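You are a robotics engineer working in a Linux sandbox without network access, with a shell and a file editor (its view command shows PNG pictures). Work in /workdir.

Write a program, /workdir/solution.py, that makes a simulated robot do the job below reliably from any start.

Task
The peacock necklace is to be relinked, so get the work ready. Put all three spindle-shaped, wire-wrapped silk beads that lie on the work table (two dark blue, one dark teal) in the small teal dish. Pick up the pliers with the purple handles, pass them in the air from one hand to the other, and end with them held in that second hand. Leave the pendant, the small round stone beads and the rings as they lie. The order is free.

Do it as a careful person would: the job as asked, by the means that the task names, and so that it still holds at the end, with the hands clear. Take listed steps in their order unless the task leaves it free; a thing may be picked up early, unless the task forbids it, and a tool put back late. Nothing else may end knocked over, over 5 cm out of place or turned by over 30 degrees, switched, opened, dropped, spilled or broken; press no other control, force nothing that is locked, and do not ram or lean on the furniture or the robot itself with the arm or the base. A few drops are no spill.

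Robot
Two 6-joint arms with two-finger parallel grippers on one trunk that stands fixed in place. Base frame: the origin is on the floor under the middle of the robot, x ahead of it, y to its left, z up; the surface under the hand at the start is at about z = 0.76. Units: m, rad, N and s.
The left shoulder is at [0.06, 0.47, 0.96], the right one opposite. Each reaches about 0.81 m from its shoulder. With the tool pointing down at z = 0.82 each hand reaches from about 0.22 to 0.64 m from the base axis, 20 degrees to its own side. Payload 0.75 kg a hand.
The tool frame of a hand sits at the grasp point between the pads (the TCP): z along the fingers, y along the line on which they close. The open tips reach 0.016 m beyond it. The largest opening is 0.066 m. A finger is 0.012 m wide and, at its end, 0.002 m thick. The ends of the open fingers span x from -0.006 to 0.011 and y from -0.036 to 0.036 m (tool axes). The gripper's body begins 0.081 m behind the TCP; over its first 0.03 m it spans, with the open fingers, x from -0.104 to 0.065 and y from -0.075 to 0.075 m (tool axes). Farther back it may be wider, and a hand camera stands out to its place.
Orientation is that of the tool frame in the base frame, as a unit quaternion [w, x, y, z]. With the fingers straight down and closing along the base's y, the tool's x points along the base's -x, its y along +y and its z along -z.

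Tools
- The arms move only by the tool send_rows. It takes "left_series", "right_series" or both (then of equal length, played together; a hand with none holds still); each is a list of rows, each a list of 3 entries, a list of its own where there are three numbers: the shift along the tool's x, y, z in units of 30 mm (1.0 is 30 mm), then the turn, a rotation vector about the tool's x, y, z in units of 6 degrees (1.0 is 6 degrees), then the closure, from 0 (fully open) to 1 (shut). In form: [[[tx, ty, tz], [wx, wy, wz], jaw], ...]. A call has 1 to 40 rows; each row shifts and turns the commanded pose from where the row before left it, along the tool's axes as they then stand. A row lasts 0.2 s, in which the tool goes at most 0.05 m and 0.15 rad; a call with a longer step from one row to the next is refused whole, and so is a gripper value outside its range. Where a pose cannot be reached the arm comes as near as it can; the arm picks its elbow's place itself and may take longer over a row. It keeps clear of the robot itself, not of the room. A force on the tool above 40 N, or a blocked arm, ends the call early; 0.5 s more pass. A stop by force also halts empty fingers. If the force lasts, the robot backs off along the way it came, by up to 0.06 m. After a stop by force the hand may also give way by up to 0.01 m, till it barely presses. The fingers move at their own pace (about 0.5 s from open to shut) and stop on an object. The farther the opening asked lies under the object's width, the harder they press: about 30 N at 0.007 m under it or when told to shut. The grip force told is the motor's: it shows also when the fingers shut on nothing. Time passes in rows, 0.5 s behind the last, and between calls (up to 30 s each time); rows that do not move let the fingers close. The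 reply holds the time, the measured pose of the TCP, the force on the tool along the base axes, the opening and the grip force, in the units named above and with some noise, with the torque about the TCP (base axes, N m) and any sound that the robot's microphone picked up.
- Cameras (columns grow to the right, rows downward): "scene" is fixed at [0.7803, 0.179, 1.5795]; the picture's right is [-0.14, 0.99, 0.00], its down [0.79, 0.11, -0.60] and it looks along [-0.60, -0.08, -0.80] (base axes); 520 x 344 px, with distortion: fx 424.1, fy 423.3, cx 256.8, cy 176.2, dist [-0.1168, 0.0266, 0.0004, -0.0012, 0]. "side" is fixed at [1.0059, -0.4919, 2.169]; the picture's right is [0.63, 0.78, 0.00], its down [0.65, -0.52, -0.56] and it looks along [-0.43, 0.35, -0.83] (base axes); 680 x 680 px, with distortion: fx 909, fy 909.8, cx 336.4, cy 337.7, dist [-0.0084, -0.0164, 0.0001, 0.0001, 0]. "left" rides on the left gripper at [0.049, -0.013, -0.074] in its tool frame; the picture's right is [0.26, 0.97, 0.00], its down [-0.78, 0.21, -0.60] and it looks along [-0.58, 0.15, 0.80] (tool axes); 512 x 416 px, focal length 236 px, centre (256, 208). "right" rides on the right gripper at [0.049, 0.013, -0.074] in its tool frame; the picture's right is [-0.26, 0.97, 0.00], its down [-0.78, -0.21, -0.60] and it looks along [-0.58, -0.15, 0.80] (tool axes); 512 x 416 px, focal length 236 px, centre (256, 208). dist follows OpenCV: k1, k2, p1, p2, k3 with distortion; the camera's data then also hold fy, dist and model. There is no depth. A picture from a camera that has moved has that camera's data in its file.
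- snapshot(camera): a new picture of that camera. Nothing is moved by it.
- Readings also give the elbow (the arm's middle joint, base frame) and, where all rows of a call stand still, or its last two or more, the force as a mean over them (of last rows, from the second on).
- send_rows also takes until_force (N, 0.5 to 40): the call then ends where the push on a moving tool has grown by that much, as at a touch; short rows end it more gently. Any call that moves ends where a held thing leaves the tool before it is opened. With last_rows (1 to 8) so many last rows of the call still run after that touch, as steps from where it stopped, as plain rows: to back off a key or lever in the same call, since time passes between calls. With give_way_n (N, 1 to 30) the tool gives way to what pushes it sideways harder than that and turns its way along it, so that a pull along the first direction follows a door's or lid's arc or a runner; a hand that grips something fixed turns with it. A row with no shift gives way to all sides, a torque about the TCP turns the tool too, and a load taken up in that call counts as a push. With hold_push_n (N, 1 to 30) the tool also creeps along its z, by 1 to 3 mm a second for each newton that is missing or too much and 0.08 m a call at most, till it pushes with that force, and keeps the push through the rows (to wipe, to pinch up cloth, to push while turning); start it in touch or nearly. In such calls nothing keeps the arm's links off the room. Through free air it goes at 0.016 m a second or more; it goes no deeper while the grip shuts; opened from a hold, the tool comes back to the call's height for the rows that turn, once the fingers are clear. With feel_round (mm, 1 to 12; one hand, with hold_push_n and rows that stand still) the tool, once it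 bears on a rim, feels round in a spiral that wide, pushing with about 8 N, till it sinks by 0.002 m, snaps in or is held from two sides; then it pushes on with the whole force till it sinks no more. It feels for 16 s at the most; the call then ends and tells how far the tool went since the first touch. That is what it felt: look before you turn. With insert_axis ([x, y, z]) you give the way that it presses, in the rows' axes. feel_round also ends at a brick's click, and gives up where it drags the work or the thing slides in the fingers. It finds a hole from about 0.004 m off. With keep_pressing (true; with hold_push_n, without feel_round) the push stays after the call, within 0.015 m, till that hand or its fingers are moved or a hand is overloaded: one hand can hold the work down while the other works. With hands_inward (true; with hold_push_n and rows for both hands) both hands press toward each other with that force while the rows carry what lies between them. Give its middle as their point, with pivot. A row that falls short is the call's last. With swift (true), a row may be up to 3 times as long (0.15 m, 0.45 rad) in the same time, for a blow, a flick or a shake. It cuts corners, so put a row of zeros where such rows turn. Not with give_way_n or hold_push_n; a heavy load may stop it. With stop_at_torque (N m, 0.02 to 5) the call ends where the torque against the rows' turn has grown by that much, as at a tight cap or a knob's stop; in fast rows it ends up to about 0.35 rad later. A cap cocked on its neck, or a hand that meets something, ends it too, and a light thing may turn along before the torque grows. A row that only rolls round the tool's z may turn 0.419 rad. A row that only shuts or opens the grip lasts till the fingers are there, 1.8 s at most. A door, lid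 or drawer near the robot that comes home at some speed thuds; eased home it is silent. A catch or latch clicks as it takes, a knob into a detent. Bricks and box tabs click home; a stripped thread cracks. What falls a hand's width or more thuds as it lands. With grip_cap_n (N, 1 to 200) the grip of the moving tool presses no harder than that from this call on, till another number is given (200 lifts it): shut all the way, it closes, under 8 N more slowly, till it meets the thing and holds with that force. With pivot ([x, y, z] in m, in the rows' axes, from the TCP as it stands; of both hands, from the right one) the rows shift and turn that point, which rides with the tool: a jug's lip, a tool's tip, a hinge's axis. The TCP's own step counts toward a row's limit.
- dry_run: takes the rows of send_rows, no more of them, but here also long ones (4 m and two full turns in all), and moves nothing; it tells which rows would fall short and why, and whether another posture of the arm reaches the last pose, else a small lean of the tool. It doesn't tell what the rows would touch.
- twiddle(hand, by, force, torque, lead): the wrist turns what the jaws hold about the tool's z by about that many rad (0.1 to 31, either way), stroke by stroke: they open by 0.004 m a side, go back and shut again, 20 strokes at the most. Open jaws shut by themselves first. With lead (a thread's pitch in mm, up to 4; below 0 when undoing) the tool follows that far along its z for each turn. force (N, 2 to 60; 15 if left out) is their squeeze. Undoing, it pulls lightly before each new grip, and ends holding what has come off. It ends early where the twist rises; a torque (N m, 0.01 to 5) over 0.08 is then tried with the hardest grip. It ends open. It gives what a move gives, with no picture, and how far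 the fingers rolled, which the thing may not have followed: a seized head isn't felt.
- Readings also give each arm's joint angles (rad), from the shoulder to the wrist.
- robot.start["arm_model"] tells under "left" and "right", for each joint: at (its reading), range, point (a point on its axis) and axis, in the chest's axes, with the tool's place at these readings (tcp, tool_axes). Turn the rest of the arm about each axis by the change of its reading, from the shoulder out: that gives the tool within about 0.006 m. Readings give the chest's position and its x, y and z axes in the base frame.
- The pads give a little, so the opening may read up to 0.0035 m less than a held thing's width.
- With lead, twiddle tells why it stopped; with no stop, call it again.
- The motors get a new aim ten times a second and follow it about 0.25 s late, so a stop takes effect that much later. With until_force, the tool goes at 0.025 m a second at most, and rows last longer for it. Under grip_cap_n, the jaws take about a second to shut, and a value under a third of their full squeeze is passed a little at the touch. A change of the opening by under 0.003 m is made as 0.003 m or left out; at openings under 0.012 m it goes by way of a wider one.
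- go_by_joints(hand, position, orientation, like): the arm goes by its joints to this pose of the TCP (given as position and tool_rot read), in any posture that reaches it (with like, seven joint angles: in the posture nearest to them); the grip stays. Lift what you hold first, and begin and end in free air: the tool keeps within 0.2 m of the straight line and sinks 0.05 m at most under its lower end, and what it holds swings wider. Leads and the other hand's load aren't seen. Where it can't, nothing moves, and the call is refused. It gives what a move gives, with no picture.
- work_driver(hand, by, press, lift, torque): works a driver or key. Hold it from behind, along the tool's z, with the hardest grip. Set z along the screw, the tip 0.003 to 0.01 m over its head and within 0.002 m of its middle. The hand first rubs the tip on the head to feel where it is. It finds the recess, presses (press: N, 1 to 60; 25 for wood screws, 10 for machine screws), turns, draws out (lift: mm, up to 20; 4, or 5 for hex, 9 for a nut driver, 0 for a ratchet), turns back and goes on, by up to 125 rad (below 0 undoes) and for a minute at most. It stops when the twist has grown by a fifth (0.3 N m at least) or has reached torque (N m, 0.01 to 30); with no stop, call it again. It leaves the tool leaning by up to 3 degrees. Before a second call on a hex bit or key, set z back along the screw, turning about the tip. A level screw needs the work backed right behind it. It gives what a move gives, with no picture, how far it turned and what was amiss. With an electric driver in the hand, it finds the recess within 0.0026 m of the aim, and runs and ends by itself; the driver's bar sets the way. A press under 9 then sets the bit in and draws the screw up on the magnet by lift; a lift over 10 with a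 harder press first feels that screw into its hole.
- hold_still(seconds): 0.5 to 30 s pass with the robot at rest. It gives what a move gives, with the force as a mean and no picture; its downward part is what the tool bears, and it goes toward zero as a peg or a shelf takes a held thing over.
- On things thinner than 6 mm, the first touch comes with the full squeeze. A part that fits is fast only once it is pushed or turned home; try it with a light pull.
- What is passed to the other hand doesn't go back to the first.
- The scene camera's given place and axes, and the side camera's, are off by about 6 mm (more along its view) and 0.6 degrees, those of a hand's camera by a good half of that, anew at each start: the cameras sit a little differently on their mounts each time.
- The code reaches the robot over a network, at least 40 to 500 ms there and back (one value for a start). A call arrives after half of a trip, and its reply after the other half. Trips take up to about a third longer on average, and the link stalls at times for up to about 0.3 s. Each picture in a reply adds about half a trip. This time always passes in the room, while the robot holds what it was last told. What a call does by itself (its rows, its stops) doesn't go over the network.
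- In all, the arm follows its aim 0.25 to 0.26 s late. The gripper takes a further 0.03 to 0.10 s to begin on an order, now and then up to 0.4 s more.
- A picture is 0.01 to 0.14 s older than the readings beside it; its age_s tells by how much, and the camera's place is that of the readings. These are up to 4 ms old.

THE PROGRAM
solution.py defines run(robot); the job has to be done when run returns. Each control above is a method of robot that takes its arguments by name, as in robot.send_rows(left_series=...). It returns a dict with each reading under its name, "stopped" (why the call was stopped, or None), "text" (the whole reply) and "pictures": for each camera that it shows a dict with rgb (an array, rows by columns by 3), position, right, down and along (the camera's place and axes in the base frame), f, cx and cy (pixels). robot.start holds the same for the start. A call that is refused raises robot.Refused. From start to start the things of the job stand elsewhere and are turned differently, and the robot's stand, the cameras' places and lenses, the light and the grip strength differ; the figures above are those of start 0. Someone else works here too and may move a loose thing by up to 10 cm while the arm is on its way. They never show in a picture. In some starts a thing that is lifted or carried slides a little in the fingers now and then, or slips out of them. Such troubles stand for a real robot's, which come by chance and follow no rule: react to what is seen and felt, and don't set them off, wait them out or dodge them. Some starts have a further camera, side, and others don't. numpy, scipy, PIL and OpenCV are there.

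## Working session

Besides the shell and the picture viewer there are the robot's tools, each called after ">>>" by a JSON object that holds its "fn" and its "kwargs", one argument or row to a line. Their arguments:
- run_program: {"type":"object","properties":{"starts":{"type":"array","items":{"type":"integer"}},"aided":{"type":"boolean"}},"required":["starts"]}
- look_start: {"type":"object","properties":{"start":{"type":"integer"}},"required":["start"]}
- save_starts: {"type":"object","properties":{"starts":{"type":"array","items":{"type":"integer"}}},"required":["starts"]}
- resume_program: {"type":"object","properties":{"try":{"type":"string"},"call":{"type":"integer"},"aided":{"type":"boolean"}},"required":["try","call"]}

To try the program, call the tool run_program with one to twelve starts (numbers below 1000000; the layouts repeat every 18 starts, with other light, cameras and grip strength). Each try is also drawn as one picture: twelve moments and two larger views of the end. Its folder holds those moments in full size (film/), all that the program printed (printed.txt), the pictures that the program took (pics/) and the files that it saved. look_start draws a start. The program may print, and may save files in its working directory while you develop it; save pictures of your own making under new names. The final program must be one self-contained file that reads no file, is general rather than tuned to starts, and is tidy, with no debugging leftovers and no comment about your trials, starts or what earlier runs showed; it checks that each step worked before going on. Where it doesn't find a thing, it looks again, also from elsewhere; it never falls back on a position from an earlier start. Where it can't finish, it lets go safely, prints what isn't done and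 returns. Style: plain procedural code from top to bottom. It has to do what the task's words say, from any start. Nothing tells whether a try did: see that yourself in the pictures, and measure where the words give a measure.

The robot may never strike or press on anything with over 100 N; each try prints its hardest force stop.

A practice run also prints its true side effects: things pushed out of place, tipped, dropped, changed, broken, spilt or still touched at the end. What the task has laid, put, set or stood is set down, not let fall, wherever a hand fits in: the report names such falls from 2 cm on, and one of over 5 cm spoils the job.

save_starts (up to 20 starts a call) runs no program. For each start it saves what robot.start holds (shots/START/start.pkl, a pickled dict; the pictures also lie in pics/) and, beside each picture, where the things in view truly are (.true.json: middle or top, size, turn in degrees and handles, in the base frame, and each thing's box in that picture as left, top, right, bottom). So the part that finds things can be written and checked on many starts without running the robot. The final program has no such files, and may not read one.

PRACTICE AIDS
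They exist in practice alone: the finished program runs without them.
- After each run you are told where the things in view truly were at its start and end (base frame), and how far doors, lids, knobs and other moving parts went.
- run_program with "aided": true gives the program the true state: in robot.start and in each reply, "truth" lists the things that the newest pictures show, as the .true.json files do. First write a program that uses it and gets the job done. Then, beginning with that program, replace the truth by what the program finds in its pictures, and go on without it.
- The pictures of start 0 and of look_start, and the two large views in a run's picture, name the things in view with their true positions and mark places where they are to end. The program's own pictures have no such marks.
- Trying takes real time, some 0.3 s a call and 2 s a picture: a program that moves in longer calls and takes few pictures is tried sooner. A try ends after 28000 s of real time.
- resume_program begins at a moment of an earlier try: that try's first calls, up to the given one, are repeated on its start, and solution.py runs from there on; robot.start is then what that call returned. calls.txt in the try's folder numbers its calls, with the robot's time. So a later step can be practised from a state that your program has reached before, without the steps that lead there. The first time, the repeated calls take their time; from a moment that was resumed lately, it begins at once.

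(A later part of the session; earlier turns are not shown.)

```bash
cd /workdir/dev; cat build.sh; cat p1_head.py p2_see.py
```

```text
#!/bin/bash
cd /workdir/dev
if [ "$1" = clean ]; then cat p1_head.py p2_see.py p3_move.py p4_task.py | grep -v '# DBG$' > ../solution.py
else cat p1_head.py p2_see.py p3_move.py p4_task.py > ../solution.py; fi
cat p1_head.py p2_see.py p3_move.py p4_task.py > sol.py
python3 -c "import ast;ast.parse(open('/workdir/solution.py').read())"; wc -l ../solution.py
"""Put the three silk beads in the teal dish, then pass the purple pliers from hand to hand.

The fixed cameras tell roughly where things lie. Every grasp is then aimed with the hand's own
camera, relative to the fingertips, and the height of the table is felt by a light touch.
A hand's place always means the point midway between its fingertips.
"""
import cv2
import numpy as np
from scipy import ndimage
from scipy.optimize import least_squares
from scipy.spatial.transform import Rotation
import pickle  # DBG
DBG = {"log": [], "t": 0}  # DBG
def dbg(*a):  # DBG
    with open("debug.txt", "a") as f: print("%.0f" % DBG["t"], *[np.round(x, 4) if isinstance(x, (np.ndarray, float)) else x for x in a], file=f)  # DBG

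UP = np.array([0.0, 0.0, 1.0])

# The table, and the part of it that is searched, drawn from above with one cell per millimetre.
TABLE_Z = 0.76
CELL = 0.001
MAP_X, MAP_Y = np.mgrid[0.15:0.72:CELL, -0.52:0.52:CELL]

# The things.
BEAD_COUNT = 3
BEAD_LENGTH, BEAD_RADIUS = 0.029, 0.0055
MOST_DOUBT = 4.0                         # how unlike a bead a dark patch may look
DISH_RIM, DISH_FOOT, DISH_HEIGHT, DISH_FLOOR = 0.039, 0.027, 0.019, 0.004
# A sleeve of the open pliers: distance behind the pivot, from the middle line, and its radius.
SLEEVE = np.array([[0.0285, 0.0131, 0.0058], [0.045, 0.0195, 0.0056], [0.055, 0.0233, 0.0055],
                   [0.065, 0.0262, 0.0053], [0.075, 0.0278, 0.0052], [0.085, 0.0278, 0.0051],
                   [0.095, 0.0257, 0.0050], [0.1015, 0.0239, 0.0049]])
PLIERS_NOSE = -0.03
PLIERS_SHUT = np.radians(8.5)            # how far each handle swings when they are squeezed
FIRST_GRIP, SECOND_GRIP = 0.034, 0.075   # where the two hands take them, behind the pivot
# The openings that tell of a good hold, and the force of the grip.
BEAD_WIDTHS, BEAD_FORCE = (0.005, 0.015), 15
PLIERS_WIDTHS, PLIERS_FORCE = (0.018, 0.058), 200

# The hand, in its tool frame.
FULL_OPENING = 0.066
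TIP = np.array([0.002, 0.0, 0.0155])
FINGER_OUTLINE = np.array([[0.011, 0.0443, -0.004], [0.0071, 0.0352, 0.0155],
                           [0.0072, 0.0335, 0.0155], [-0.0029, 0.0335, 0.0155],
                           [-0.007, 0.0335, -0.0135]])

# The arm. Friction leaves each joint this far from its aim while it turns up or down.
JOINTS = [0, 1, 3, 4, 5, 6]
LAG_UP = np.array([-0.003, -0.011, -0.009, -0.002, -0.001, -0.004])
LAG_DOWN = np.array([0.003, 0.025, 0.006, 0.002, 0.005, 0.004])
WRIST_REACH, WRIST_TO_TIP = 0.585, 0.2155
MOST_LEAN = np.radians(36)


class Setback(Exception):
    """A step did not work."""


# ---------------------------------------------------------------- geometry

def turn(vector):
    """The rotation matrix of a rotation vector."""
    return cv2.Rodrigues(np.asarray(vector, float))[0]


def turn_vector(matrix):
    return Rotation.from_matrix(matrix).as_rotvec()


def length(vector):
    return np.linalg.norm(vector, axis=-1)


def apart(a, b):
    """The distance between two places as seen from above."""
    return length(a[..., :2] - b[..., :2])


def above(place, height):
    """The point at this height over the table."""
    return np.array([place[0], place[1], TABLE_Z + height])


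def heading_of(direction):
    return np.arctan2(direction[1], direction[0])


# ---------------------------------------------------------------- pictures

def make_view(picture, mount_shift=(0.0, 0.0, 0.0)):
    """A picture with its camera; mount_shift corrects the camera's place, in its own axes."""
    axes = np.array([picture["right"], picture["down"], picture["along"]], float).T
    axes = Rotation.from_matrix(axes).as_matrix()
    lens = np.array([[picture["f"], 0, picture["cx"] - 0.5],
                     [0, picture.get("fy", picture["f"]), picture["cy"] - 0.5], [0, 0, 1]])
    return {"rgb": cv2.GaussianBlur(np.asarray(picture["rgb"], np.float32), (0, 0), 0.7),
            "place": np.asarray(picture["position"]) + axes @ mount_shift, "axes": axes,
            "lens": lens, "dist": np.asarray(picture.get("dist", np.zeros(5)), float)}


def project(view, points):
    """The pixel columns and rows of points; far outside the picture where they are out of view."""
    local = (points - view["place"]) @ view["axes"]
    depth = np.maximum(local[..., 2], 1e-6)
    x, y = local[..., 0] / depth, local[..., 1] / depth
    r2 = x * x + y * y
    k1, k2, p1, p2, k3 = view["dist"]
    gain = 1 + r2 * (k1 + r2 * (k2 + r2 * k3))
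    u = view["lens"][0, 0] * (x * gain + 2 * p1 * x * y + p2 * (r2 + 2 * x * x))
    v = view["lens"][1, 1] * (y * gain + p1 * (r2 + 2 * y * y) + 2 * p2 * x * y)
    return (np.where(r2 < 2.2, u + view["lens"][0, 2], -99).astype(np.float32),
            np.where(r2 < 2.2, v + view["lens"][1, 2], -99).astype(np.float32))


def sample(view, image, points):
    """What an image of this view shows at a grid of points; 0 where they are out of view."""
    return cv2.remap(image.astype(np.float32), *project(view, points), cv2.INTER_LINEAR)


def table_map(height):
    return np.dstack([MAP_X, MAP_Y, np.full(MAP_X.shape, TABLE_Z + height)])


def rays(view, pixels):
    flat = cv2.undistortPoints(np.asarray(pixels, float).reshape(-1, 1, 2),
                               view["lens"], view["dist"]).reshape(-1, 2)
    directions = np.c_[flat, np.ones(len(flat))] @ view["axes"].T
    return directions / length(directions)[:, None]


def hit_level(view, directions, height):
    """Where rays meet the level at this height over the table."""
    reach = (TABLE_Z + height - view["place"][2]) / np.minimum(directions[:, 2], -1e-3)
    return view["place"] + directions * reach[:, None]


def table_colour(view):
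    """The colour of the lit table in this view, which serves as its white."""
    colours = sample(view, view["rgb"], table_map(0)[170:470:8, ::8]).reshape(-1, 3)
    colours = colours[colours.sum(1) > 0]
    return np.median(colours[colours.sum(1) >= np.percentile(colours.sum(1), 60)], axis=0)


def add_colours(view, white):
    """Add the brightness and the colour classes, all relative to the table's colour."""
    relative = (view["rgb"] / white).astype(np.float32)
    red = np.log((relative[..., 0] + 0.06) / (relative[..., 1] + 0.06))
    blue = np.log((relative[..., 2] + 0.06) / (relative[..., 1] + 0.06))
    light = relative.mean(axis=2)
    view.update(light=light, blue=relative[..., 2] - relative[..., :2].mean(axis=2),
                purple=(red + blue > 0.3) & (red > 0) & (blue > 0.18) & (light > 0.14),
                teal=(red < -0.22) & (blue > 0.05) & (light > 0.2),
                table=(np.hypot(red, blue) < 0.09) & (light > 0.25))
    return view


def outlines(mask, least_area):
    found = cv2.findContours(mask.astype(np.uint8), cv2.RETR_LIST, cv2.CHAIN_APPROX_NONE)[0]
    return [line[:, 0] for line in found if cv2.contourArea(line) >= least_area]


def patches_on_table(view, mask, height):
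    """The outlines of a mask's patches in the searched area, with middle and area, largest first."""
    patches = []
    for line in outlines(mask, 8):
        points = hit_level(view, rays(view, line), height)
        middle = points.mean(axis=0)
        if MAP_X[0, 0] < middle[0] < MAP_X[-1, 0] and MAP_Y[0, 0] < middle[1] < MAP_Y[0, -1]:
            patches.append((line, middle, cv2.contourArea(points[:, :2].astype(np.float32))))
    return sorted(patches, key=lambda patch: -patch[2])


def find_mount_shift(picture, place, axes):
    """How far a hand camera sits from where it is said to, judged by the open fingers it sees."""
    view = make_view(picture)
    light = np.clip(add_colours(view, table_colour(view))["light"], 0.2, 0.6)
    edge, outward = [], []
    for side in (-1, 1):
        corners = place + (FINGER_OUTLINE * [1, side, 1] - TIP) @ axes.T
        for a, b in zip(corners, corners[1:]):
            normal = np.cross(b - a, a - view["place"])
            normal *= np.sign(normal @ (a - corners.mean(axis=0))) / length(normal)
            points = np.linspace(a, b, 2 + min(14, int(length(b - a) / 0.001)))
            edge.extend(points)
            outward.extend([normal] * len(points))
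    best = np.zeros(3)
    for step in (0.002, 0.0004):
        shifts = best + step * np.mgrid[-7:8, -7:8, -9:10].reshape(3, -1).T
        points = np.array(edge) - (shifts @ view["axes"].T)[:, None]
        aside = np.array(outward) * (step + 0.0002)
        contrast = sample(view, light, points + aside) - sample(view, light, points - aside)
        best = shifts[contrast.sum(axis=1).argmax()]
    return best


# ---------------------------------------------------------------- finding things

def find_dish(view):
    """The middle of the dish's foot, or None."""
    patches = patches_on_table(view, view["teal"], DISH_HEIGHT)
    for _, middle, area in patches:
        if area < 0.0008:
            break
        pixels = np.vstack([line for line, other, size in patches
                            if apart(other, middle) < 1.6 * DISH_RIM and size > 0.0002])
        directions = rays(view, cv2.convexHull(pixels))
        rim, foot = hit_level(view, directions, DISH_HEIGHT), hit_level(view, directions, 0)

        def misses(x):
            edge = np.minimum(apart(rim, x) - DISH_RIM, apart(foot, x) - DISH_FOOT)
            return np.r_[edge - x[2], 0.7 * x[2]]

        fit = least_squares(misses, [middle[0], middle[1], 0], loss="soft_l1", f_scale=0.001)
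        if np.median(abs(fit.fun)) < 0.0015 and abs(fit.x[2]) < 0.007:
            return above(fit.x, 0)
    return None


def find_beads(view):
    """Dark spindles lying on the table: dicts of place, heading and doubt, the surest first."""
    grid = table_map(BEAD_RADIUS)
    light, blue, table, teal = (sample(view, view[key], grid)
                                for key in ("light", "blue", "table", "teal"))
    around = np.clip(cv2.dilate(cv2.blur(light, (7, 7)), np.ones((25, 25))), 0.55, 1.1)
    dark = cv2.morphologyEx((light < 0.46 * around).astype(np.uint8), cv2.MORPH_CLOSE,
                            np.ones((3, 3)))
    dark = cv2.morphologyEx(dark, cv2.MORPH_OPEN,
                            cv2.getStructuringElement(cv2.MORPH_ELLIPSE, (5, 5)))
    labels = ndimage.label(dark)[0]
    beads = []
    for number, box in enumerate(ndimage.find_objects(labels), 1):
        box = tuple(slice(max(side.start - 8, 0), side.stop + 8) for side in box)
        blob = labels[box] == number
        if not 110 < blob.sum() < 750:
            continue
        points = grid[box][blob]
        place = points.mean(axis=0)
        spread = np.cov(points[:, :2].T)
        fill = blob.sum() * CELL ** 2 / (4 * np.pi * np.sqrt(np.linalg.det(spread)))
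        # Seen at a slant, the bead's height stretches its picture away from the camera.
        slant = (place - view["place"])[:2] / (view["place"][2] - place[2])
        sizes, directions = np.linalg.eigh(spread - np.outer(slant, slant) * BEAD_RADIUS ** 2 / 4)
        across, along = 4 * np.sqrt(np.maximum(sizes, 0))
        gap = ndimage.distance_transform_edt(~blob)
        bare = (table[box] + teal[box])[(gap > 3) & (gap < 8)].mean()
        shade = np.median(light[box][blob] / around[box][blob])
        doubt = length(np.array([(along - BEAD_LENGTH) / 0.003, (across - 2 * BEAD_RADIUS) / 0.0022,
                                 (1 - fill) / 0.04, (1 - bare) / 0.2, max(shade - 0.24, 0) / 0.06,
                                 max(blue[box][blob].mean() - 0.045, 0) / 0.02]))
        if doubt < MOST_DOUBT:
            beads.append({"place": place, "heading": heading_of(directions[:, 1]), "doubt": doubt})
            beads[-1]["f"] = np.array([along * 1000, across * 1000, fill, bare, shade, blue[box][blob].mean(), length(slant)])  # DBG
    return sorted(beads, key=lambda bead: bead["doubt"])


def sleeve_balls(pliers):
    """The two purple sleeves as rows of balls: their middles and radii."""
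    along = np.linspace(SLEEVE[0, 0], SLEEVE[-1, 0], 36)
    aside, radii = (np.interp(along, SLEEVE[:, 0], SLEEVE[:, k]) for k in (1, 2))
    one = np.c_[along, aside, 0 * along] @ turn(-UP * pliers["squeeze"]).T
    return pliers["place"] + np.r_[one, one * [1, -1, 1]] @ pliers["axes"].T, np.r_[radii, radii]


def along_pliers(pliers, distance):
    """The point of the middle line that lies this far behind the pivot."""
    return pliers["place"] + pliers["axes"][:, 0] * distance


def fit_pliers(view, guess, play):
    """Fit the sleeves to the purple outlines near a guess; None if they do not match.

    Pliers are a dict: place (the pivot), axes (x toward the handles' ends, z along the pivot's
    pin) and squeeze. play tells how far shift (3), turn (3) and squeeze may be off, in those axes.
    """
    lines = outlines(view["purple"], 8)
    if not lines:
        return None
    pixels = np.vstack(lines)
    pixels = pixels[((pixels > 0) & (pixels < np.array(view["light"].shape[::-1]) - 1)).all(axis=1)]
    middle = along_pliers(guess, 0.06)
    directions = rays(view, pixels)
    directions = directions[length(np.cross(directions, middle - view["place"])) < 0.095]
    if len(directions) < 30:
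        return None
    directions = directions[::1 + len(directions) // 200]
    focal = view["lens"][0, 0]
    noise = 0.0008 + 0.4 * length(middle - view["place"]) / focal

    def varied(x):
        x = x * play
        axes = guess["axes"] @ turn(x[3:6])
        return {"place": middle + guess["axes"] @ x[:3] - axes[:, 0] * 0.06, "axes": axes,
                "squeeze": guess["squeeze"] + x[6]}

    def misses(x):
        balls, radii = sleeve_balls(varied(x))
        balls = balls - view["place"]
        reach = length(balls)
        gaps = np.sqrt(np.maximum(reach ** 2 - (directions @ balls.T) ** 2, 0)) - radii
        angles = (gaps / reach).min(axis=1) + 0.5 / focal
        return np.r_[angles * length(middle - view["place"]) / noise, np.tile(x / 3, 9)]

    fit = least_squares(misses, np.zeros(7), loss="soft_l1", max_nfev=25, ftol=1e-4)
    fit = least_squares(misses, fit.x, loss="cauchy", max_nfev=25, ftol=1e-4)
    pliers = varied(fit.x)
    matched = np.mean(abs(fit.fun[:len(directions)]) < 2)
    covered = sample(view, view["purple"], sleeve_balls(pliers)[0].reshape(2, -1, 3)).mean(axis=1)
    pliers["doubt"] = fit.cost / len(directions) + 1 - covered.mean()
    pliers["f"] = np.r_[matched, covered, fit.cost / len(directions), fit.x]  # DBG
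    return pliers if matched > 0.6 and covered.min() > 0.3 else None


def find_pliers(view):
    """The purple pliers lying on the table, or None."""
    patches = patches_on_table(view, view["purple"], 0.005)
    if not patches or patches[0][2] < 0.0003:
        return None
    near = [(middle, area) for _, middle, area in patches if apart(middle, patches[0][1]) < 0.08]
    middle = np.average([place for place, _ in near], axis=0, weights=[area for _, area in near])
    play = np.array([0.02, 0.02, 0.005, 0.04, 0.04, 0.5, 0.02])
    fits = []
    for heading in np.arange(8) * np.pi / 4:
        axes = turn(UP * heading)
        guess = {"place": middle - axes[:, 0] * 0.065, "axes": axes, "squeeze": 0.0}
        fits.append(fit_pliers(view, guess, play))
    return min((fit for fit in fits if fit and fit["doubt"] < 0.75),
               key=lambda fit: fit["doubt"], default=None)
```

```bash
cd /workdir/dev; cat p3_move.py p4_task.py
```

```text
# ---------------------------------------------------------------- the arms

def make_arm(start, name):
    """All that is known of one arm: its build, its camera, its readings and its present aim."""
    model, picture = start["arm_model"][name], start["pictures"][name]
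    chest, chest_axes = np.array(start["chest position"]), np.array(start["chest axes"])
    joint_axes = np.array(model["axis"])[JOINTS] @ chest_axes
    joint_points = chest + np.array(model["point"])[JOINTS] @ chest_axes
    tool_axes = Rotation.from_matrix((np.array(model["tool_axes"]) @ chest_axes).T).as_matrix()
    arm = {"name": name, "side": np.sign(joint_points[1, 1]), "shoulder": joint_points[1],
           "joint_axes": joint_axes / length(joint_axes)[:, None], "joint_points": joint_points,
           "model_joints": np.array(model["at"])[JOINTS], "model_axes": tool_axes,
           "model_place": chest + np.array(model["tcp"]) @ chest_axes + tool_axes @ TIP,
           "limits": np.array(model["range"])[JOINTS].T + [[0.06], [-0.06]],
           "height_error": 0.0, "opening": FULL_OPENING, "white": table_colour(make_view(picture))}
    read(arm, start)
    arm["aim"] = arm["joints"]
    arm["mount_shift"] = find_mount_shift(picture, arm["place"], arm["axes"])
    return arm


def forward(arm, joints):
    """The hand's place and axes at these joint angles, and their Jacobian."""
    rotation, shift, axes, points = np.eye(3), -UP * arm["height_error"], [], []
    for axis, point, angle in zip(arm["joint_axes"], arm["joint_points"],
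                                  joints - arm["model_joints"]):
        axes.append(rotation @ axis)
        points.append(rotation @ point + shift)
        rotation = rotation @ turn(axis * angle)
        shift = points[-1] - rotation @ point
    place = rotation @ arm["model_place"] + shift
    jacobian = np.hstack([np.cross(axes, place - np.array(points)), axes]).T
    return place, rotation @ arm["model_axes"], jacobian


def inverse(arm, place, axes, joints):
    """The joint angles for a pose that lie nearest to the given ones."""
    for _ in range(80):
        now_place, now_axes, jacobian = forward(arm, joints)
        error = np.r_[place - now_place, turn_vector(axes @ now_axes.T)]
        if length(error) < 1e-4:
            return joints
        step = np.linalg.lstsq(jacobian, error, rcond=1e-3)[0]
        joints = joints + step * min(1, 0.3 / length(step))
    raise Setback(f"the {arm['name']} hand cannot reach {np.round(place, 3)}")


def posture(arm, place, axes):
    """The joint angles for a pose, with the wrist bent downward and all within their limits."""
    joints = inverse(arm, place, axes, arm["model_joints"])
    if np.sin(joints[4]) < 0:
        joints = joints * [1, 1, 1, 1, -1, 1] + [0, 0, 0, np.pi, 0, np.pi]
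    return np.clip((joints + np.pi) % (2 * np.pi) - np.pi, *arm["limits"])


def lean_needed(arm, place):
    """How far the fingers have to lean outward for the arm to reach a place."""
    out, rise = apart(place, arm["shoulder"]), place[2] - arm["shoulder"][2]
    leans = np.radians(np.arange(90))
    reach = np.hypot(out - WRIST_TO_TIP * np.sin(leans), rise + WRIST_TO_TIP * np.cos(leans))
    return leans[reach <= WRIST_REACH].min(initial=np.pi / 2)


def pointing_down(arm, place, heading=None):
    """Tool axes with the fingers as near to upright as the reach allows.

    heading is the way that the hand's camera faces, by default away from the shoulder.
    """
    outward = heading_of(place - arm["shoulder"])
    lean = turn(np.array([np.sin(outward), -np.cos(outward), 0]) * lean_needed(arm, place))
    return lean @ turn(UP * (outward if heading is None else heading)) @ np.diag([-1.0, 1, -1])


def read(arm, reply):
    name = arm["name"]
    arm["axes"] = Rotation.from_quat(np.roll(reply[name + "_tool_rot"], -1)).as_matrix()
    arm["place"] = reply[name + "_position"] + arm["axes"] @ TIP - UP * arm["height_error"]
    arm["joints"] = inverse(arm, arm["place"], arm["axes"],
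                            np.array(reply[name + "_joint angles"])[JOINTS])
    arm["width"] = reply[name + "_width"]


def send(robot, arm, aims, **options):
    """Lead an arm's aim through a list of joint angles, one row each."""
    closure = 1 - arm["opening"] / FULL_OPENING
    for first in range(0, len(aims), 40):
        part = [arm["aim"], *aims[first:first + 40]]
        poses = [forward(arm, aim)[:2] for aim in part]
        rows = []
        for (place, axes), (next_place, next_axes) in zip(poses, poses[1:]):
            shift = axes.T @ (next_place - next_axes @ TIP - place) + TIP
            rows.append([(shift / 0.03).tolist(),
                         (np.degrees(turn_vector(axes.T @ next_axes)) / 6).tolist(), closure])
        try:
            reply = robot.send_rows(**{arm["name"] + "_series": rows}, **options)
        except robot.Refused as refusal:
            raise Setback(f"a move was refused: {refusal}")
        arm["aim"] = part[-1]
        read(arm, reply)
        DBG["t"] = reply["time_s"]; DBG["n"] = DBG.get("n", 0) + 1  # DBG
        dbg("  #%d" % DBG["n"], arm["name"], len(rows), arm["place"], "lag", np.round((arm["joints"] - arm["aim"]) * 1000).astype(int), "F", reply[arm["name"] + "_wrist_force"], "w", reply["left_width"], reply["right_width"], reply[arm["name"] + "_grip_force"], *reply["text"].split("chest axes")[1].split("\n")[1:])  # DBG
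        if reply["stopped"]:
            way = np.vstack([np.linspace(a, b, 20) for a, b in zip(part, part[1:])])
            arm["aim"] = way[length(way - arm["joints"]).argmin()]
            raise Setback(reply["stopped"])


def move(robot, arm, place, axes, speed=1.0):
    """Go straight to a pose, easing in and out, and aim ahead by what friction will hold back."""
    start, goal = arm["joints"], posture(arm, place, axes)
    count = 2 + int(max(length(place - arm["place"]) / 0.022,
                        length(goal - start) / 0.075) / speed)
    joints, lag, aims = start, start - arm["aim"], []
    for share in (1 - np.cos(np.linspace(0, np.pi, count + 1)[1:])) / 2:
        between = forward(arm, start + share * (goal - start))[1]
        change = inverse(arm, arm["place"] + share * (place - arm["place"]), between, joints) - joints
        lag += (np.where(change > 0, LAG_UP, LAG_DOWN) - lag) * np.minimum(abs(change) / 0.003, 0.8)
        joints = joints + change
        aims.append(joints - lag)
    send(robot, arm, aims + aims[-1:])
    dbg("     err", np.round((arm["place"] - place) * 1000, 1), np.round(np.degrees(turn_vector(arm["axes"] @ axes.T)), 1))  # DBG


def move_exactly(robot, arm, place, axes, speed=1.0):
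    for _ in range(3):
        move(robot, arm, place, axes, speed)
        if length(arm["place"] - place) < 0.0025:
            break


def nudge(robot, arm, shift):
    """Shift the aim a little, whatever the hand does."""
    place, axes, _ = forward(arm, arm["aim"])
    send(robot, arm, [inverse(arm, place + shift, axes, arm["aim"])] * 2)


def set_fingers(robot, arm, opening, **options):
    arm["opening"] = opening
    send(robot, arm, [arm["aim"]] * 3, **options)


def tip_drop(axes, opening):
    """How far the lowest corner of the fingertips lies under the hand's place."""
    return abs(axes[2, 0]) * 0.005 + abs(axes[2, 1]) * (opening / 2 + 0.002)


def lower(robot, arm, height):
    """Sink in small steps to a height over the table; True if a light touch ends it earlier."""
    held_back = 0.0
    while arm["place"][2] > TABLE_Z + height + 0.001:
        before = arm["place"][2]
        nudge(robot, arm, -UP * 0.0025)
        held_back = max(0.0, held_back + 0.002 - (before - arm["place"][2]))
        if held_back > 0.0028:
            nudge(robot, arm, UP * (held_back + 0.001))
            return True
    return False


def rise(robot, arm, height, speed=1.0):
    """Go straight up to at least this height over the table."""
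    place = above(arm["place"], height)
    if place[2] > arm["place"][2] + 0.01:
        wrist = place - arm["axes"][:, 2] * WRIST_TO_TIP - arm["shoulder"]
        place -= wrist * max(0, 1 - (WRIST_REACH + 0.005) / length(wrist))
        move(robot, arm, place, arm["axes"], speed)


def park(robot, arm):
    """Take a hand up and out to its own side."""
    place = above([0.33, 0.42 * arm["side"]], 0.24)
    if length(arm["place"] - place) > 0.03:
        rise(robot, arm, 0.1)
        move(robot, arm, place, pointing_down(arm, place))


def look(robot, arm):
    """A new view from a hand's camera."""
    picture = robot.snapshot(camera=arm["name"])["pictures"][arm["name"]]
    view = make_view(picture, arm["mount_shift"])
    view["place"] -= UP * arm["height_error"]
    DBG["log"].append({"t": DBG["t"], "cam": arm["name"], "picture": picture, "arm": dict(arm), "by": __import__("sys")._getframe(1).f_code.co_name}); dbg("look", len(DBG["log"]) - 1)  # DBG
    return add_colours(view, arm["white"])


# ---------------------------------------------------------------- searching

def note_things(known, view):
    """Add what a view shows to what is known; the newest sighting of a thing counts."""
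    for key, found in (("dish", find_dish(view)), ("pliers", find_pliers(view))):
        if found is not None:
            known[key] = found
    beads = loose_beads(known, view)
    known["beads"] = beads + [old for old in known["beads"]
                              if all(apart(old["place"], new["place"]) > 0.03 for new in beads)]
    known["beads"].sort(key=lambda bead: bead["doubt"])
    dbg("known", known["dish"], known["pliers"] and (known["pliers"]["place"].round(3), known["pliers"]["doubt"].round(2)), [(b["place"][:2].round(3), b["doubt"].round(1)) for b in known["beads"]])  # DBG


def loose_beads(known, view):
    """The beads in a view, without those in the dish and without the pliers' dark jaws."""
    beads = find_beads(view)
    if known["dish"] is not None:
        beads = [bead for bead in beads if apart(bead["place"], known["dish"]) > DISH_FOOT + 0.003]
    if known["pliers"] is not None:
        beads = [bead for bead in beads if apart(bead["place"], known["pliers"]["place"]) > 0.018]
    return beads


def survey(known, pictures):
    """Forget where things were and find them anew in the fixed cameras' pictures."""
    known.update(dish=None, pliers=None, beads=[], bare=np.zeros(MAP_X.shape, bool))
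    for camera in ("scene", "side"):
        if camera in pictures:
            view = make_view(pictures[camera])
            note_things(known, add_colours(view, table_colour(view)))
            known["bare"] |= sample(view, view["table"], table_map(0)) > 0.5
            DBG["log"].append({"t": DBG["t"], "cam": camera, "picture": pictures[camera], "by": "survey"})  # DBG


def search(robot, arms, known, satisfied):
    """Look with the fixed cameras, then with the hands from several places, until satisfied."""
    for arm in arms:
        park(robot, arm)
    survey(known, {camera: robot.snapshot(camera=camera)["pictures"][camera]
                   for camera in ("scene", "side") if camera in robot.start["pictures"]})
    for arm in arms:
        for x, y in ((0.27, 0.3), (0.25, 0.08), (0.33, 0.0), (0.42, 0.08), (0.42, 0.3)):
            if satisfied():
                break
            place = above([x, y * arm["side"]], 0.17)
            move(robot, arm, place, pointing_down(arm, place, 0.0))
            note_things(known, look(robot, arm))
        park(robot, arm)
    return satisfied()


def clear_spot(known, xs, ys):
    """The place within these bounds that has the most bare table around it."""
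    room = ndimage.distance_transform_edt(ndimage.binary_closing(known["bare"], iterations=2)) * CELL
    grid = table_map(0)
    if known["dish"] is not None:
        room = np.minimum(room, apart(grid, known["dish"]) - DISH_RIM)
    inside = (MAP_X >= xs[0]) & (MAP_X <= xs[1]) & (MAP_Y >= ys[0]) & (MAP_Y <= ys[1])
    return grid[inside][room[inside].argmax()]


# ---------------------------------------------------------------- gripping and letting go

def grip_from_table(robot, arm, place, axes, openings, widths, force):
    """Straddle a thing, feel for the table at each opening, and grip; widths is what it may measure."""
    arm["opening"] = openings[0]
    move_exactly(robot, arm, above(place, 0.021 + tip_drop(axes, openings[0])), axes)
    move(robot, arm, above(place, 0.008 + tip_drop(axes, openings[0])), axes, speed=0.3)
    for opening in openings:
        if opening != arm["opening"]:
            set_fingers(robot, arm, opening)
        if not lower(robot, arm, -0.018):
            raise Setback("the fingertips did not meet the table")
    felt = arm["place"][2] - tip_drop(arm["axes"], openings[-1]) - TABLE_Z
    set_fingers(robot, arm, 0.0, grip_cap_n=force)
    dbg("felt", felt, "width", arm["width"], "off", arm["axes"].T @ (place - arm["place"]))  # DBG
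    check_hold(arm, widths)
    arm["height_error"] += felt
    arm["place"] -= UP * felt
    rise(robot, arm, 0.04, speed=0.3)
    check_hold(arm, widths)


def check_hold(arm, widths):
    if not widths[0] < arm["width"] < widths[1]:
        raise Setback(f"the {arm['name']} hand has no proper hold (opening {arm['width']} m)")


def set_down(robot, arm, spot):
    """Lower what a hand holds onto the table, let go and rise."""
    axes = pointing_down(arm, above(spot, 0.06))
    rise(robot, arm, 0.04)
    move(robot, arm, above(spot, max(0.04, arm["place"][2] - TABLE_Z - 0.04)), axes)
    move(robot, arm, above(spot, 0.015), axes, speed=0.4)
    lower(robot, arm, -0.005)
    set_fingers(robot, arm, min(arm["width"] + 0.016, FULL_OPENING))
    rise(robot, arm, 0.1)


def recover(robot, arm, known):
    """After a setback: set down what a hand still holds, and leave it open and clear of the table."""
    for _ in range(3):
        try:
            set_fingers(robot, arm, arm["opening"])
            if arm["opening"] == 0 and arm["width"] > 0.002:
                if arm["place"][2] > TABLE_Z + 0.02:
                    set_down(robot, arm, clear_spot(known, (0.3, 0.45),
                                                    sorted([0.03 * arm["side"], 0.3 * arm["side"]])))
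                else:
                    set_fingers(robot, arm, min(arm["width"] + 0.016, FULL_OPENING))
            rise(robot, arm, 0.12)
            set_fingers(robot, arm, FULL_OPENING)
            return
        except Setback as setback:
            print("While backing off:", setback)


# ---------------------------------------------------------------- the beads

def pick_up_bead(robot, arm, known, bead):
    """Close in on a bead, looking again at each stop, and lift it."""
    def facing(heading):
        easiest = -0.2 * arm["side"]
        return easiest + (heading - easiest + np.pi / 2) % np.pi - np.pi / 2

    rise(robot, arm, 0.08)
    arm["opening"] = FULL_OPENING
    heading = facing(bead["heading"])
    for height in (0.09, 0.032, 0.032, 0.032):
        axes = pointing_down(arm, above(bead["place"], height + 0.01), heading)
        move(robot, arm, above(bead["place"], height + tip_drop(axes, FULL_OPENING)), axes)
        view = look(robot, arm)
        note_things(known, view)
        seen = min(loose_beads(known, view), default=None,
                   key=lambda other: apart(other["place"], bead["place"]))
        if seen is None or apart(seen["place"], bead["place"]) > 0.045:
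            raise Setback("no bead lies where one was expected")
        dbg("bead", seen["place"], np.degrees(seen["heading"]), seen["doubt"], seen["f"])  # DBG
        known["beads"] = [other for other in known["beads"]
                          if apart(other["place"], seen["place"]) > 0.005]
        swing = (seen["heading"] - heading + np.pi / 2) % np.pi - np.pi / 2
        heading, bead = heading + swing, seen
        if height < 0.05 and apart(bead["place"], arm["place"]) < 0.012 and abs(swing) < 0.2:
            break
    else:
        raise Setback("the bead does not stay under the hand")
    axes = pointing_down(arm, above(bead["place"], 0.025), heading)
    grip_from_table(robot, arm, bead["place"], axes, (0.03, 0.018), BEAD_WIDTHS, BEAD_FORCE)


def spot_in_dish(known, axes):
    """The roomiest spot for a bead held like this: its offset from the dish's middle, and if it is free."""
    along = turn(UP * heading_of(axes[:, 0]))[:, 0]
    across = np.cross(UP, along)
    shape = np.array([along * a + across * b for a, b in
                      ((0, 0), (0.012, 0), (-0.012, 0), (0, 0.008), (0, -0.008))])
    offsets = 0.002 * np.mgrid[-7:8, -7:8, :1].reshape(3, -1).T
    offsets = offsets[length(offsets[:, None] + shape).max(axis=1) < DISH_FOOT - 0.007]
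    taken = known["in_dish"] if len(known["in_dish"]) else np.zeros((1, 3))
    room = apart(offsets[:, None, None] + shape[:, None], taken).min(axis=(1, 2))
    best = (room + 0.1 * abs(offsets @ across)).argmax()
    return offsets[best], room[best] > BEAD_RADIUS or not len(known["in_dish"])


def lay_in_dish(robot, arm, known):
    """Carry the held bead low to the dish and set it down there."""
    for _ in range(4):
        place = above(known["dish"], 0.04)
        if lean_needed(arm, place) > MOST_LEAN:
            spot = clear_spot(known, (0.3, 0.4), (-0.05, 0.05))
            set_down(robot, arm, spot)
            raise Setback("the dish is out of this hand's reach; the bead lies ready for the other")
        axes = pointing_down(arm, place)
        move(robot, arm, place, axes, speed=0.8)
        check_hold(arm, BEAD_WIDTHS)
        dish = find_dish(look(robot, arm))
        dbg("dish", dish)  # DBG
        if dish is None:
            view = make_view(robot.snapshot(camera="scene")["pictures"]["scene"])
            note_things(known, add_colours(view, table_colour(view)))
            continue
        known["dish"] = dish
        if apart(dish, place) < 0.025:
            break
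    else:
        raise Setback("the dish is not where it was expected")
    offset, free = spot_in_dish(known, axes)
    axes = pointing_down(arm, above(dish + offset, 0.03))
    height = DISH_FLOOR + (0.001 if free else 0.008) + 0.008 * abs(axes[2, 0])
    dbg("spot", offset, free, height)  # DBG
    move_exactly(robot, arm, above(dish + offset, 0.033), axes)
    move(robot, arm, above(dish + offset, height + 0.005), axes, speed=0.3)
    lower(robot, arm, height)
    set_fingers(robot, arm, arm["width"] + 0.008)
    rise(robot, arm, 0.04, speed=0.4)


def count_in_dish(robot, arm, known):
    """Look into the dish; note which of its spots are taken, and tell how many beads that makes."""
    place = above(known["dish"], 0.09)
    place[:2] += (arm["shoulder"] - place)[:2] * max(0, 1 - 0.62 / apart(place, arm["shoulder"]))
    arm["opening"] = FULL_OPENING
    move(robot, arm, place, pointing_down(arm, place))
    view = look(robot, arm)
    note_things(known, view)
    offsets = CELL * np.moveaxis(np.mgrid[-30:31, -30:31, :1][..., 0], 0, -1)
    light = sample(view, view["light"], above(known["dish"], DISH_FLOOR + BEAD_RADIUS) + offsets)
    inside = length(offsets) < 0.03
    known["in_dish"] = offsets[inside & (light < 0.5 * np.percentile(light[inside], 60))]
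    sight = view["place"] - known["dish"]
    area = len(known["in_dish"]) * CELL ** 2 * sight[2] / length(sight)
    dbg("count", area / (np.pi / 2 * BEAD_LENGTH * BEAD_RADIUS), sight[2] / length(sight))  # DBG
    return int(area / (np.pi / 2 * BEAD_LENGTH * BEAD_RADIUS) + 0.8)


def gather_beads(robot, arms, known):
    """Put the beads in the dish; tells how many are seen in it."""
    def at_hand():
        return known["dish"] is not None and bool(known["beads"])

    lifted = count = 0
    for _ in range(18):
        if count == BEAD_COUNT:
            break
        arm = None
        try:
            if not at_hand() and not search(robot, arms, known, at_hand):
                break
            bead = known["beads"].pop(0)
            arm, other = sorted(arms, key=lambda arm: (
                4 * lean_needed(arm, above(bead["place"], 0.025))
                + lean_needed(arm, above(known["dish"], 0.04))
                + 0.1 * apart(bead["place"], arm["shoulder"])))
            dbg("== bead", bead["place"], arm["name"])  # DBG
            park(robot, other)
            pick_up_bead(robot, arm, known, bead)
            lifted += 1
            lay_in_dish(robot, arm, known)
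            count = min(count_in_dish(robot, arm, known), lifted, BEAD_COUNT)
        except Setback as setback:
            print("Bead:", setback)
            dbg("SETBACK", setback)  # DBG
            if arm is not None:
                recover(robot, arm, known)
                note_things(known, look(robot, arm))
    return count


# ---------------------------------------------------------------- the pliers

def pick_up_pliers(robot, arm, known):
    """Take the pliers across both handles, just behind the joint, with the handles toward the camera."""
    rise(robot, arm, 0.08)
    arm["opening"] = FULL_OPENING
    pliers, known["pliers"] = known["pliers"], None
    place = above(along_pliers(pliers, 0.06), 0.11)
    move(robot, arm, place, pointing_down(arm, place, heading_of(-pliers["axes"][:, 0])))
    pliers = find_pliers(look(robot, arm))
    for _ in range(3):
        if pliers is None:
            break
        dbg("pliers", pliers["place"], pliers["doubt"], pliers["f"])  # DBG
        place, heading = along_pliers(pliers, FIRST_GRIP), heading_of(-pliers["axes"][:, 0])
        axes = pointing_down(arm, above(place, 0.045), heading)
        move(robot, arm, above(place, 0.036 + tip_drop(axes, FULL_OPENING)), axes)
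        pliers = fit_pliers(look(robot, arm), dict(pliers, place=above(pliers["place"], 0.0045)),
                            np.array([0.01, 0.01, 0.004, 0.04, 0.04, 0.15, 0.02]))
        if pliers is not None and apart(along_pliers(pliers, FIRST_GRIP), arm["place"]) < 0.012:
            dbg("pliers", pliers["place"], pliers["doubt"], pliers["f"])  # DBG
            place, heading = along_pliers(pliers, FIRST_GRIP), heading_of(-pliers["axes"][:, 0])
            axes = pointing_down(arm, above(place, 0.025), heading)
            grip_from_table(robot, arm, place, axes, (0.06,), PLIERS_WIDTHS, PLIERS_FORCE)
            return
    raise Setback("the pliers are not where they were expected")


def see_held_pliers(robot, arm, grip):
    """How the pliers lie in a hand that took them this far behind the pivot."""
    guess = {"place": arm["place"] - arm["axes"] @ [grip, 0, 0.006], "axes": arm["axes"],
             "squeeze": PLIERS_SHUT}
    pliers = fit_pliers(look(robot, arm), guess, np.array([0.01, 0.005, 0.01, 0.05, 0.3, 0.1, 0.05]))
    if pliers is None:
        raise Setback(f"the {arm['name']} hand's camera does not show the pliers in it")
    dbg("held", arm["axes"].T @ (pliers["place"] - arm["place"]), np.degrees(turn_vector(arm["axes"].T @ pliers["axes"])), np.degrees(pliers["squeeze"]), pliers["doubt"], pliers["f"])  # DBG
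    return pliers


def hand_over(robot, giver, taker, spot):
    """With the hands face to face over a spot, pass the pliers, which hang handles down."""
    across = np.array([0, -giver["side"], 0.0])
    place = above(spot, 0.06) - across * 0.06
    move(robot, giver, place, pointing_down(giver, place), speed=0.7)
    move(robot, giver, above(spot, 0.17), np.array([-UP, np.cross(across, -UP), across]).T, speed=0.7)
    check_hold(giver, PLIERS_WIDTHS)
    pliers = see_held_pliers(robot, giver, FIRST_GRIP)
    pliers["axes"] = pliers["axes"] * [1, -1, -1]
    taker["opening"] = FULL_OPENING
    move(robot, taker, along_pliers(pliers, SECOND_GRIP) + across * 0.13, pliers["axes"])
    for depth in (-0.07, -0.025, 0.013):
        axes = pliers["axes"]
        move_exactly(robot, taker, along_pliers(pliers, SECOND_GRIP) + axes[:, 2] * depth, axes, 0.5)
        pliers = fit_pliers(look(robot, taker), pliers,
                            np.array([0.01, 0.01, 0.006, 0.05, 0.05, 0.12, 0.02]))
        if pliers is None:
            raise Setback("the taking hand does not see the pliers")
        dbg("take", taker["axes"].T @ (along_pliers(pliers, SECOND_GRIP) - taker["place"]), np.degrees(turn_vector(taker["axes"].T @ pliers["axes"])), np.degrees(pliers["squeeze"]), pliers["doubt"], pliers["f"])  # DBG
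    if "side" in robot.start["pictures"]: robot.snapshot(camera="side")  # DBG
    set_fingers(robot, taker, 0.0, grip_cap_n=PLIERS_FORCE)
    check_hold(taker, PLIERS_WIDTHS)
    set_fingers(robot, giver, 0.06)
    move(robot, giver, giver["place"] - giver["axes"][:, 2] * 0.1, giver["axes"], speed=0.6)
    park(robot, giver)
    set_fingers(robot, taker, 0.0)
    check_hold(taker, PLIERS_WIDTHS)
    see_held_pliers(robot, taker, SECOND_GRIP)


def pass_pliers(robot, arms, known):
    """Pick up the pliers and pass them on; tells whether the second hand holds them."""
    for _ in range(4):
        try:
            if not search(robot, arms, known, lambda: known["pliers"] is not None):
                return False
            giver, taker = sorted(arms, key=lambda arm: apart(known["pliers"]["place"], arm["shoulder"]))
            spot = clear_spot(known, (0.36, 0.46), (-0.1, 0.1))
            dbg("== pliers", giver["name"], spot)  # DBG
            pick_up_pliers(robot, giver, known)
            see_held_pliers(robot, giver, FIRST_GRIP)
            hand_over(robot, giver, taker, spot)
            return True
        except Setback as setback:
            print("Pliers:", setback)
            dbg("SETBACK", setback)  # DBG
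            return False  # DBG
            for arm in arms:
                recover(robot, arm, known)
    return False


def run(robot):
    arms = [make_arm(robot.start, name) for name in ("left", "right")]
    known = {"in_dish": np.zeros((0, 3))}
    survey(known, robot.start["pictures"])
    count = gather_beads(robot, arms, known)
    passed = pass_pliers(robot, arms, known)
    if count < BEAD_COUNT:
        print(f"Not done: only {count} of the {BEAD_COUNT} beads were seen in the dish.")
    if not passed:
        print("Not done: the pliers are not held in the second hand.")
    if passed and count == BEAD_COUNT:
        print("Done: the beads are in the dish and the second hand holds the pliers.")
_run = run  # DBG
def run(robot):  # DBG
    np.set_printoptions(suppress=True, linewidth=200, legacy="1.25")  # DBG
    try: _run(robot)  # DBG
    finally: pickle.dump({"start": robot.start, "log": DBG["log"]}, open("log.pkl", "wb"))  # DBG
```

>>> {"fn": "run_program", "kwargs": {
  "starts": [1]
}}

```text
start 1: the program ran to its end; ended at 274 s after 164 calls; force stops 0; side effects: none; picture: runs/005_start1/film.png
truly, at the start (base frame, m): wire-wrapped silk bead middle [0.391, -0.16, 0.765], turned 89.0 degrees; findings dish middle [0.515, 0.055, 0.77], turned 12.0 degrees; wire-wrapped silk bead middle [0.355, 0.08, 0.765], turned -118.0 degrees; wire-wrapped silk bead middle [0.373, 0.164, 0.765], turned 20.0 degrees; chain-nose pliers middle [0.375, 0.297, 0.764], turned 6.0 degrees; chain-nose pliers handle middle [0.363, 0.332, 0.764], turned to -0.0 degrees (shut 17.0, open 0.0); peacock pendant middle [0.638, 0.097, 0.766], turned -90.0 degrees; stone bead link middle [0.659, 0.113, 0.764], turned 90.0 degrees; round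 pendant blank middle [0.616, 0.018, 0.761], turned -90.0 degrees; stone bead link middle [0.659, 0.082, 0.764], turned -90.0 degrees; stone bead link middle [0.703, 0.15, 0.764], turned 45.0 degrees
truly, at the end (base frame, m): wire-wrapped silk bead middle [0.391, -0.16, 0.765], turned 89.0 degrees; findings dish middle [0.515, 0.055, 0.77], turned 12.0 degrees; wire-wrapped silk bead middle [0.355, 0.08, 0.765], turned -118.0 degrees; wire-wrapped silk bead middle [0.373, 0.164, 0.765], turned 20.0 degrees; chain-nose pliers middle [0.426, -0.036, 0.818], turned -47.0 degrees; chain-nose pliers handle middle [0.432, -0.011, 0.814], turned to 16.5 degrees (shut 17.0, open 0.0); round pendant blank middle [0.616, 0.018, 0.761], turned -90.0 degrees; peacock pendant middle [0.638, 0.097, 0.766], turned -90.0 degrees; round-nose pliers handle middle [0.639, -0.165, 0.764], turned to -0.0 degrees (shut 17.0, open 0.0); stone bead link middle [0.659, 0.082, 0.764], turned -90.0 degrees; stone bead link middle [0.689, 0.032, 0.764], turned 174.0 degrees; stone bead link middle [0.659, 0.113, 0.764], turned 90.0 degrees; round-nose pliers middle [0.663, -0.192, 0.764], turned 28.0 degrees; lobster clasp middle [0.709, 0.093, 0.762], turned -32.0 degrees; small clear bag middle [0.725, 0.099, 0.761]; stone bead link middle [0.703, 0.15, 0.764], turned 45.0 degrees
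truly, parts that move: chain-nose pliers handle turns from 17 (shut) to 0 (open) degrees: -0 at the start, -0 to 16.5 on the way, 16.5 at the end; flat-nose pliers handle turns from 17 (shut) to 0 (open) degrees: -0 at the start, -0 to -0 on the way, -0 at the end; round-nose pliers handle turns from 17 (shut) to 0 (open) degrees: -0 at the start, -0 to -0 on the way, -0 at the end
Bead: no bead lies where one was expected
Bead: no bead lies where one was expected
Bead: no bead lies where one was expected
Bead: no bead lies where one was expected
Bead: no bead lies where one was expected
Bead: no bead lies where one was expected
Bead: no bead lies where one was expected
Bead: no bead lies where one was expected
Bead: no bead lies where one was expected
Bead: no bead lies where one was expected
Bead: no bead lies where one was expected
Bead: no bead lies where one was expected
Bead: no bead lies where one was expected
Bead: no bead lies where one was expected
Bead: no bead lies where one was expected
Bead: no bead lies where one was expected
Bead: no bead lies where one was expected
Bead: no bead lies where one was expected
Pliers: the left hand cannot reach [ 0.433 -0.051  0.842]
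Not done: only 0 of the 3 beads were seen in the dish.
Not done: the pliers are not held in the second hand.
```

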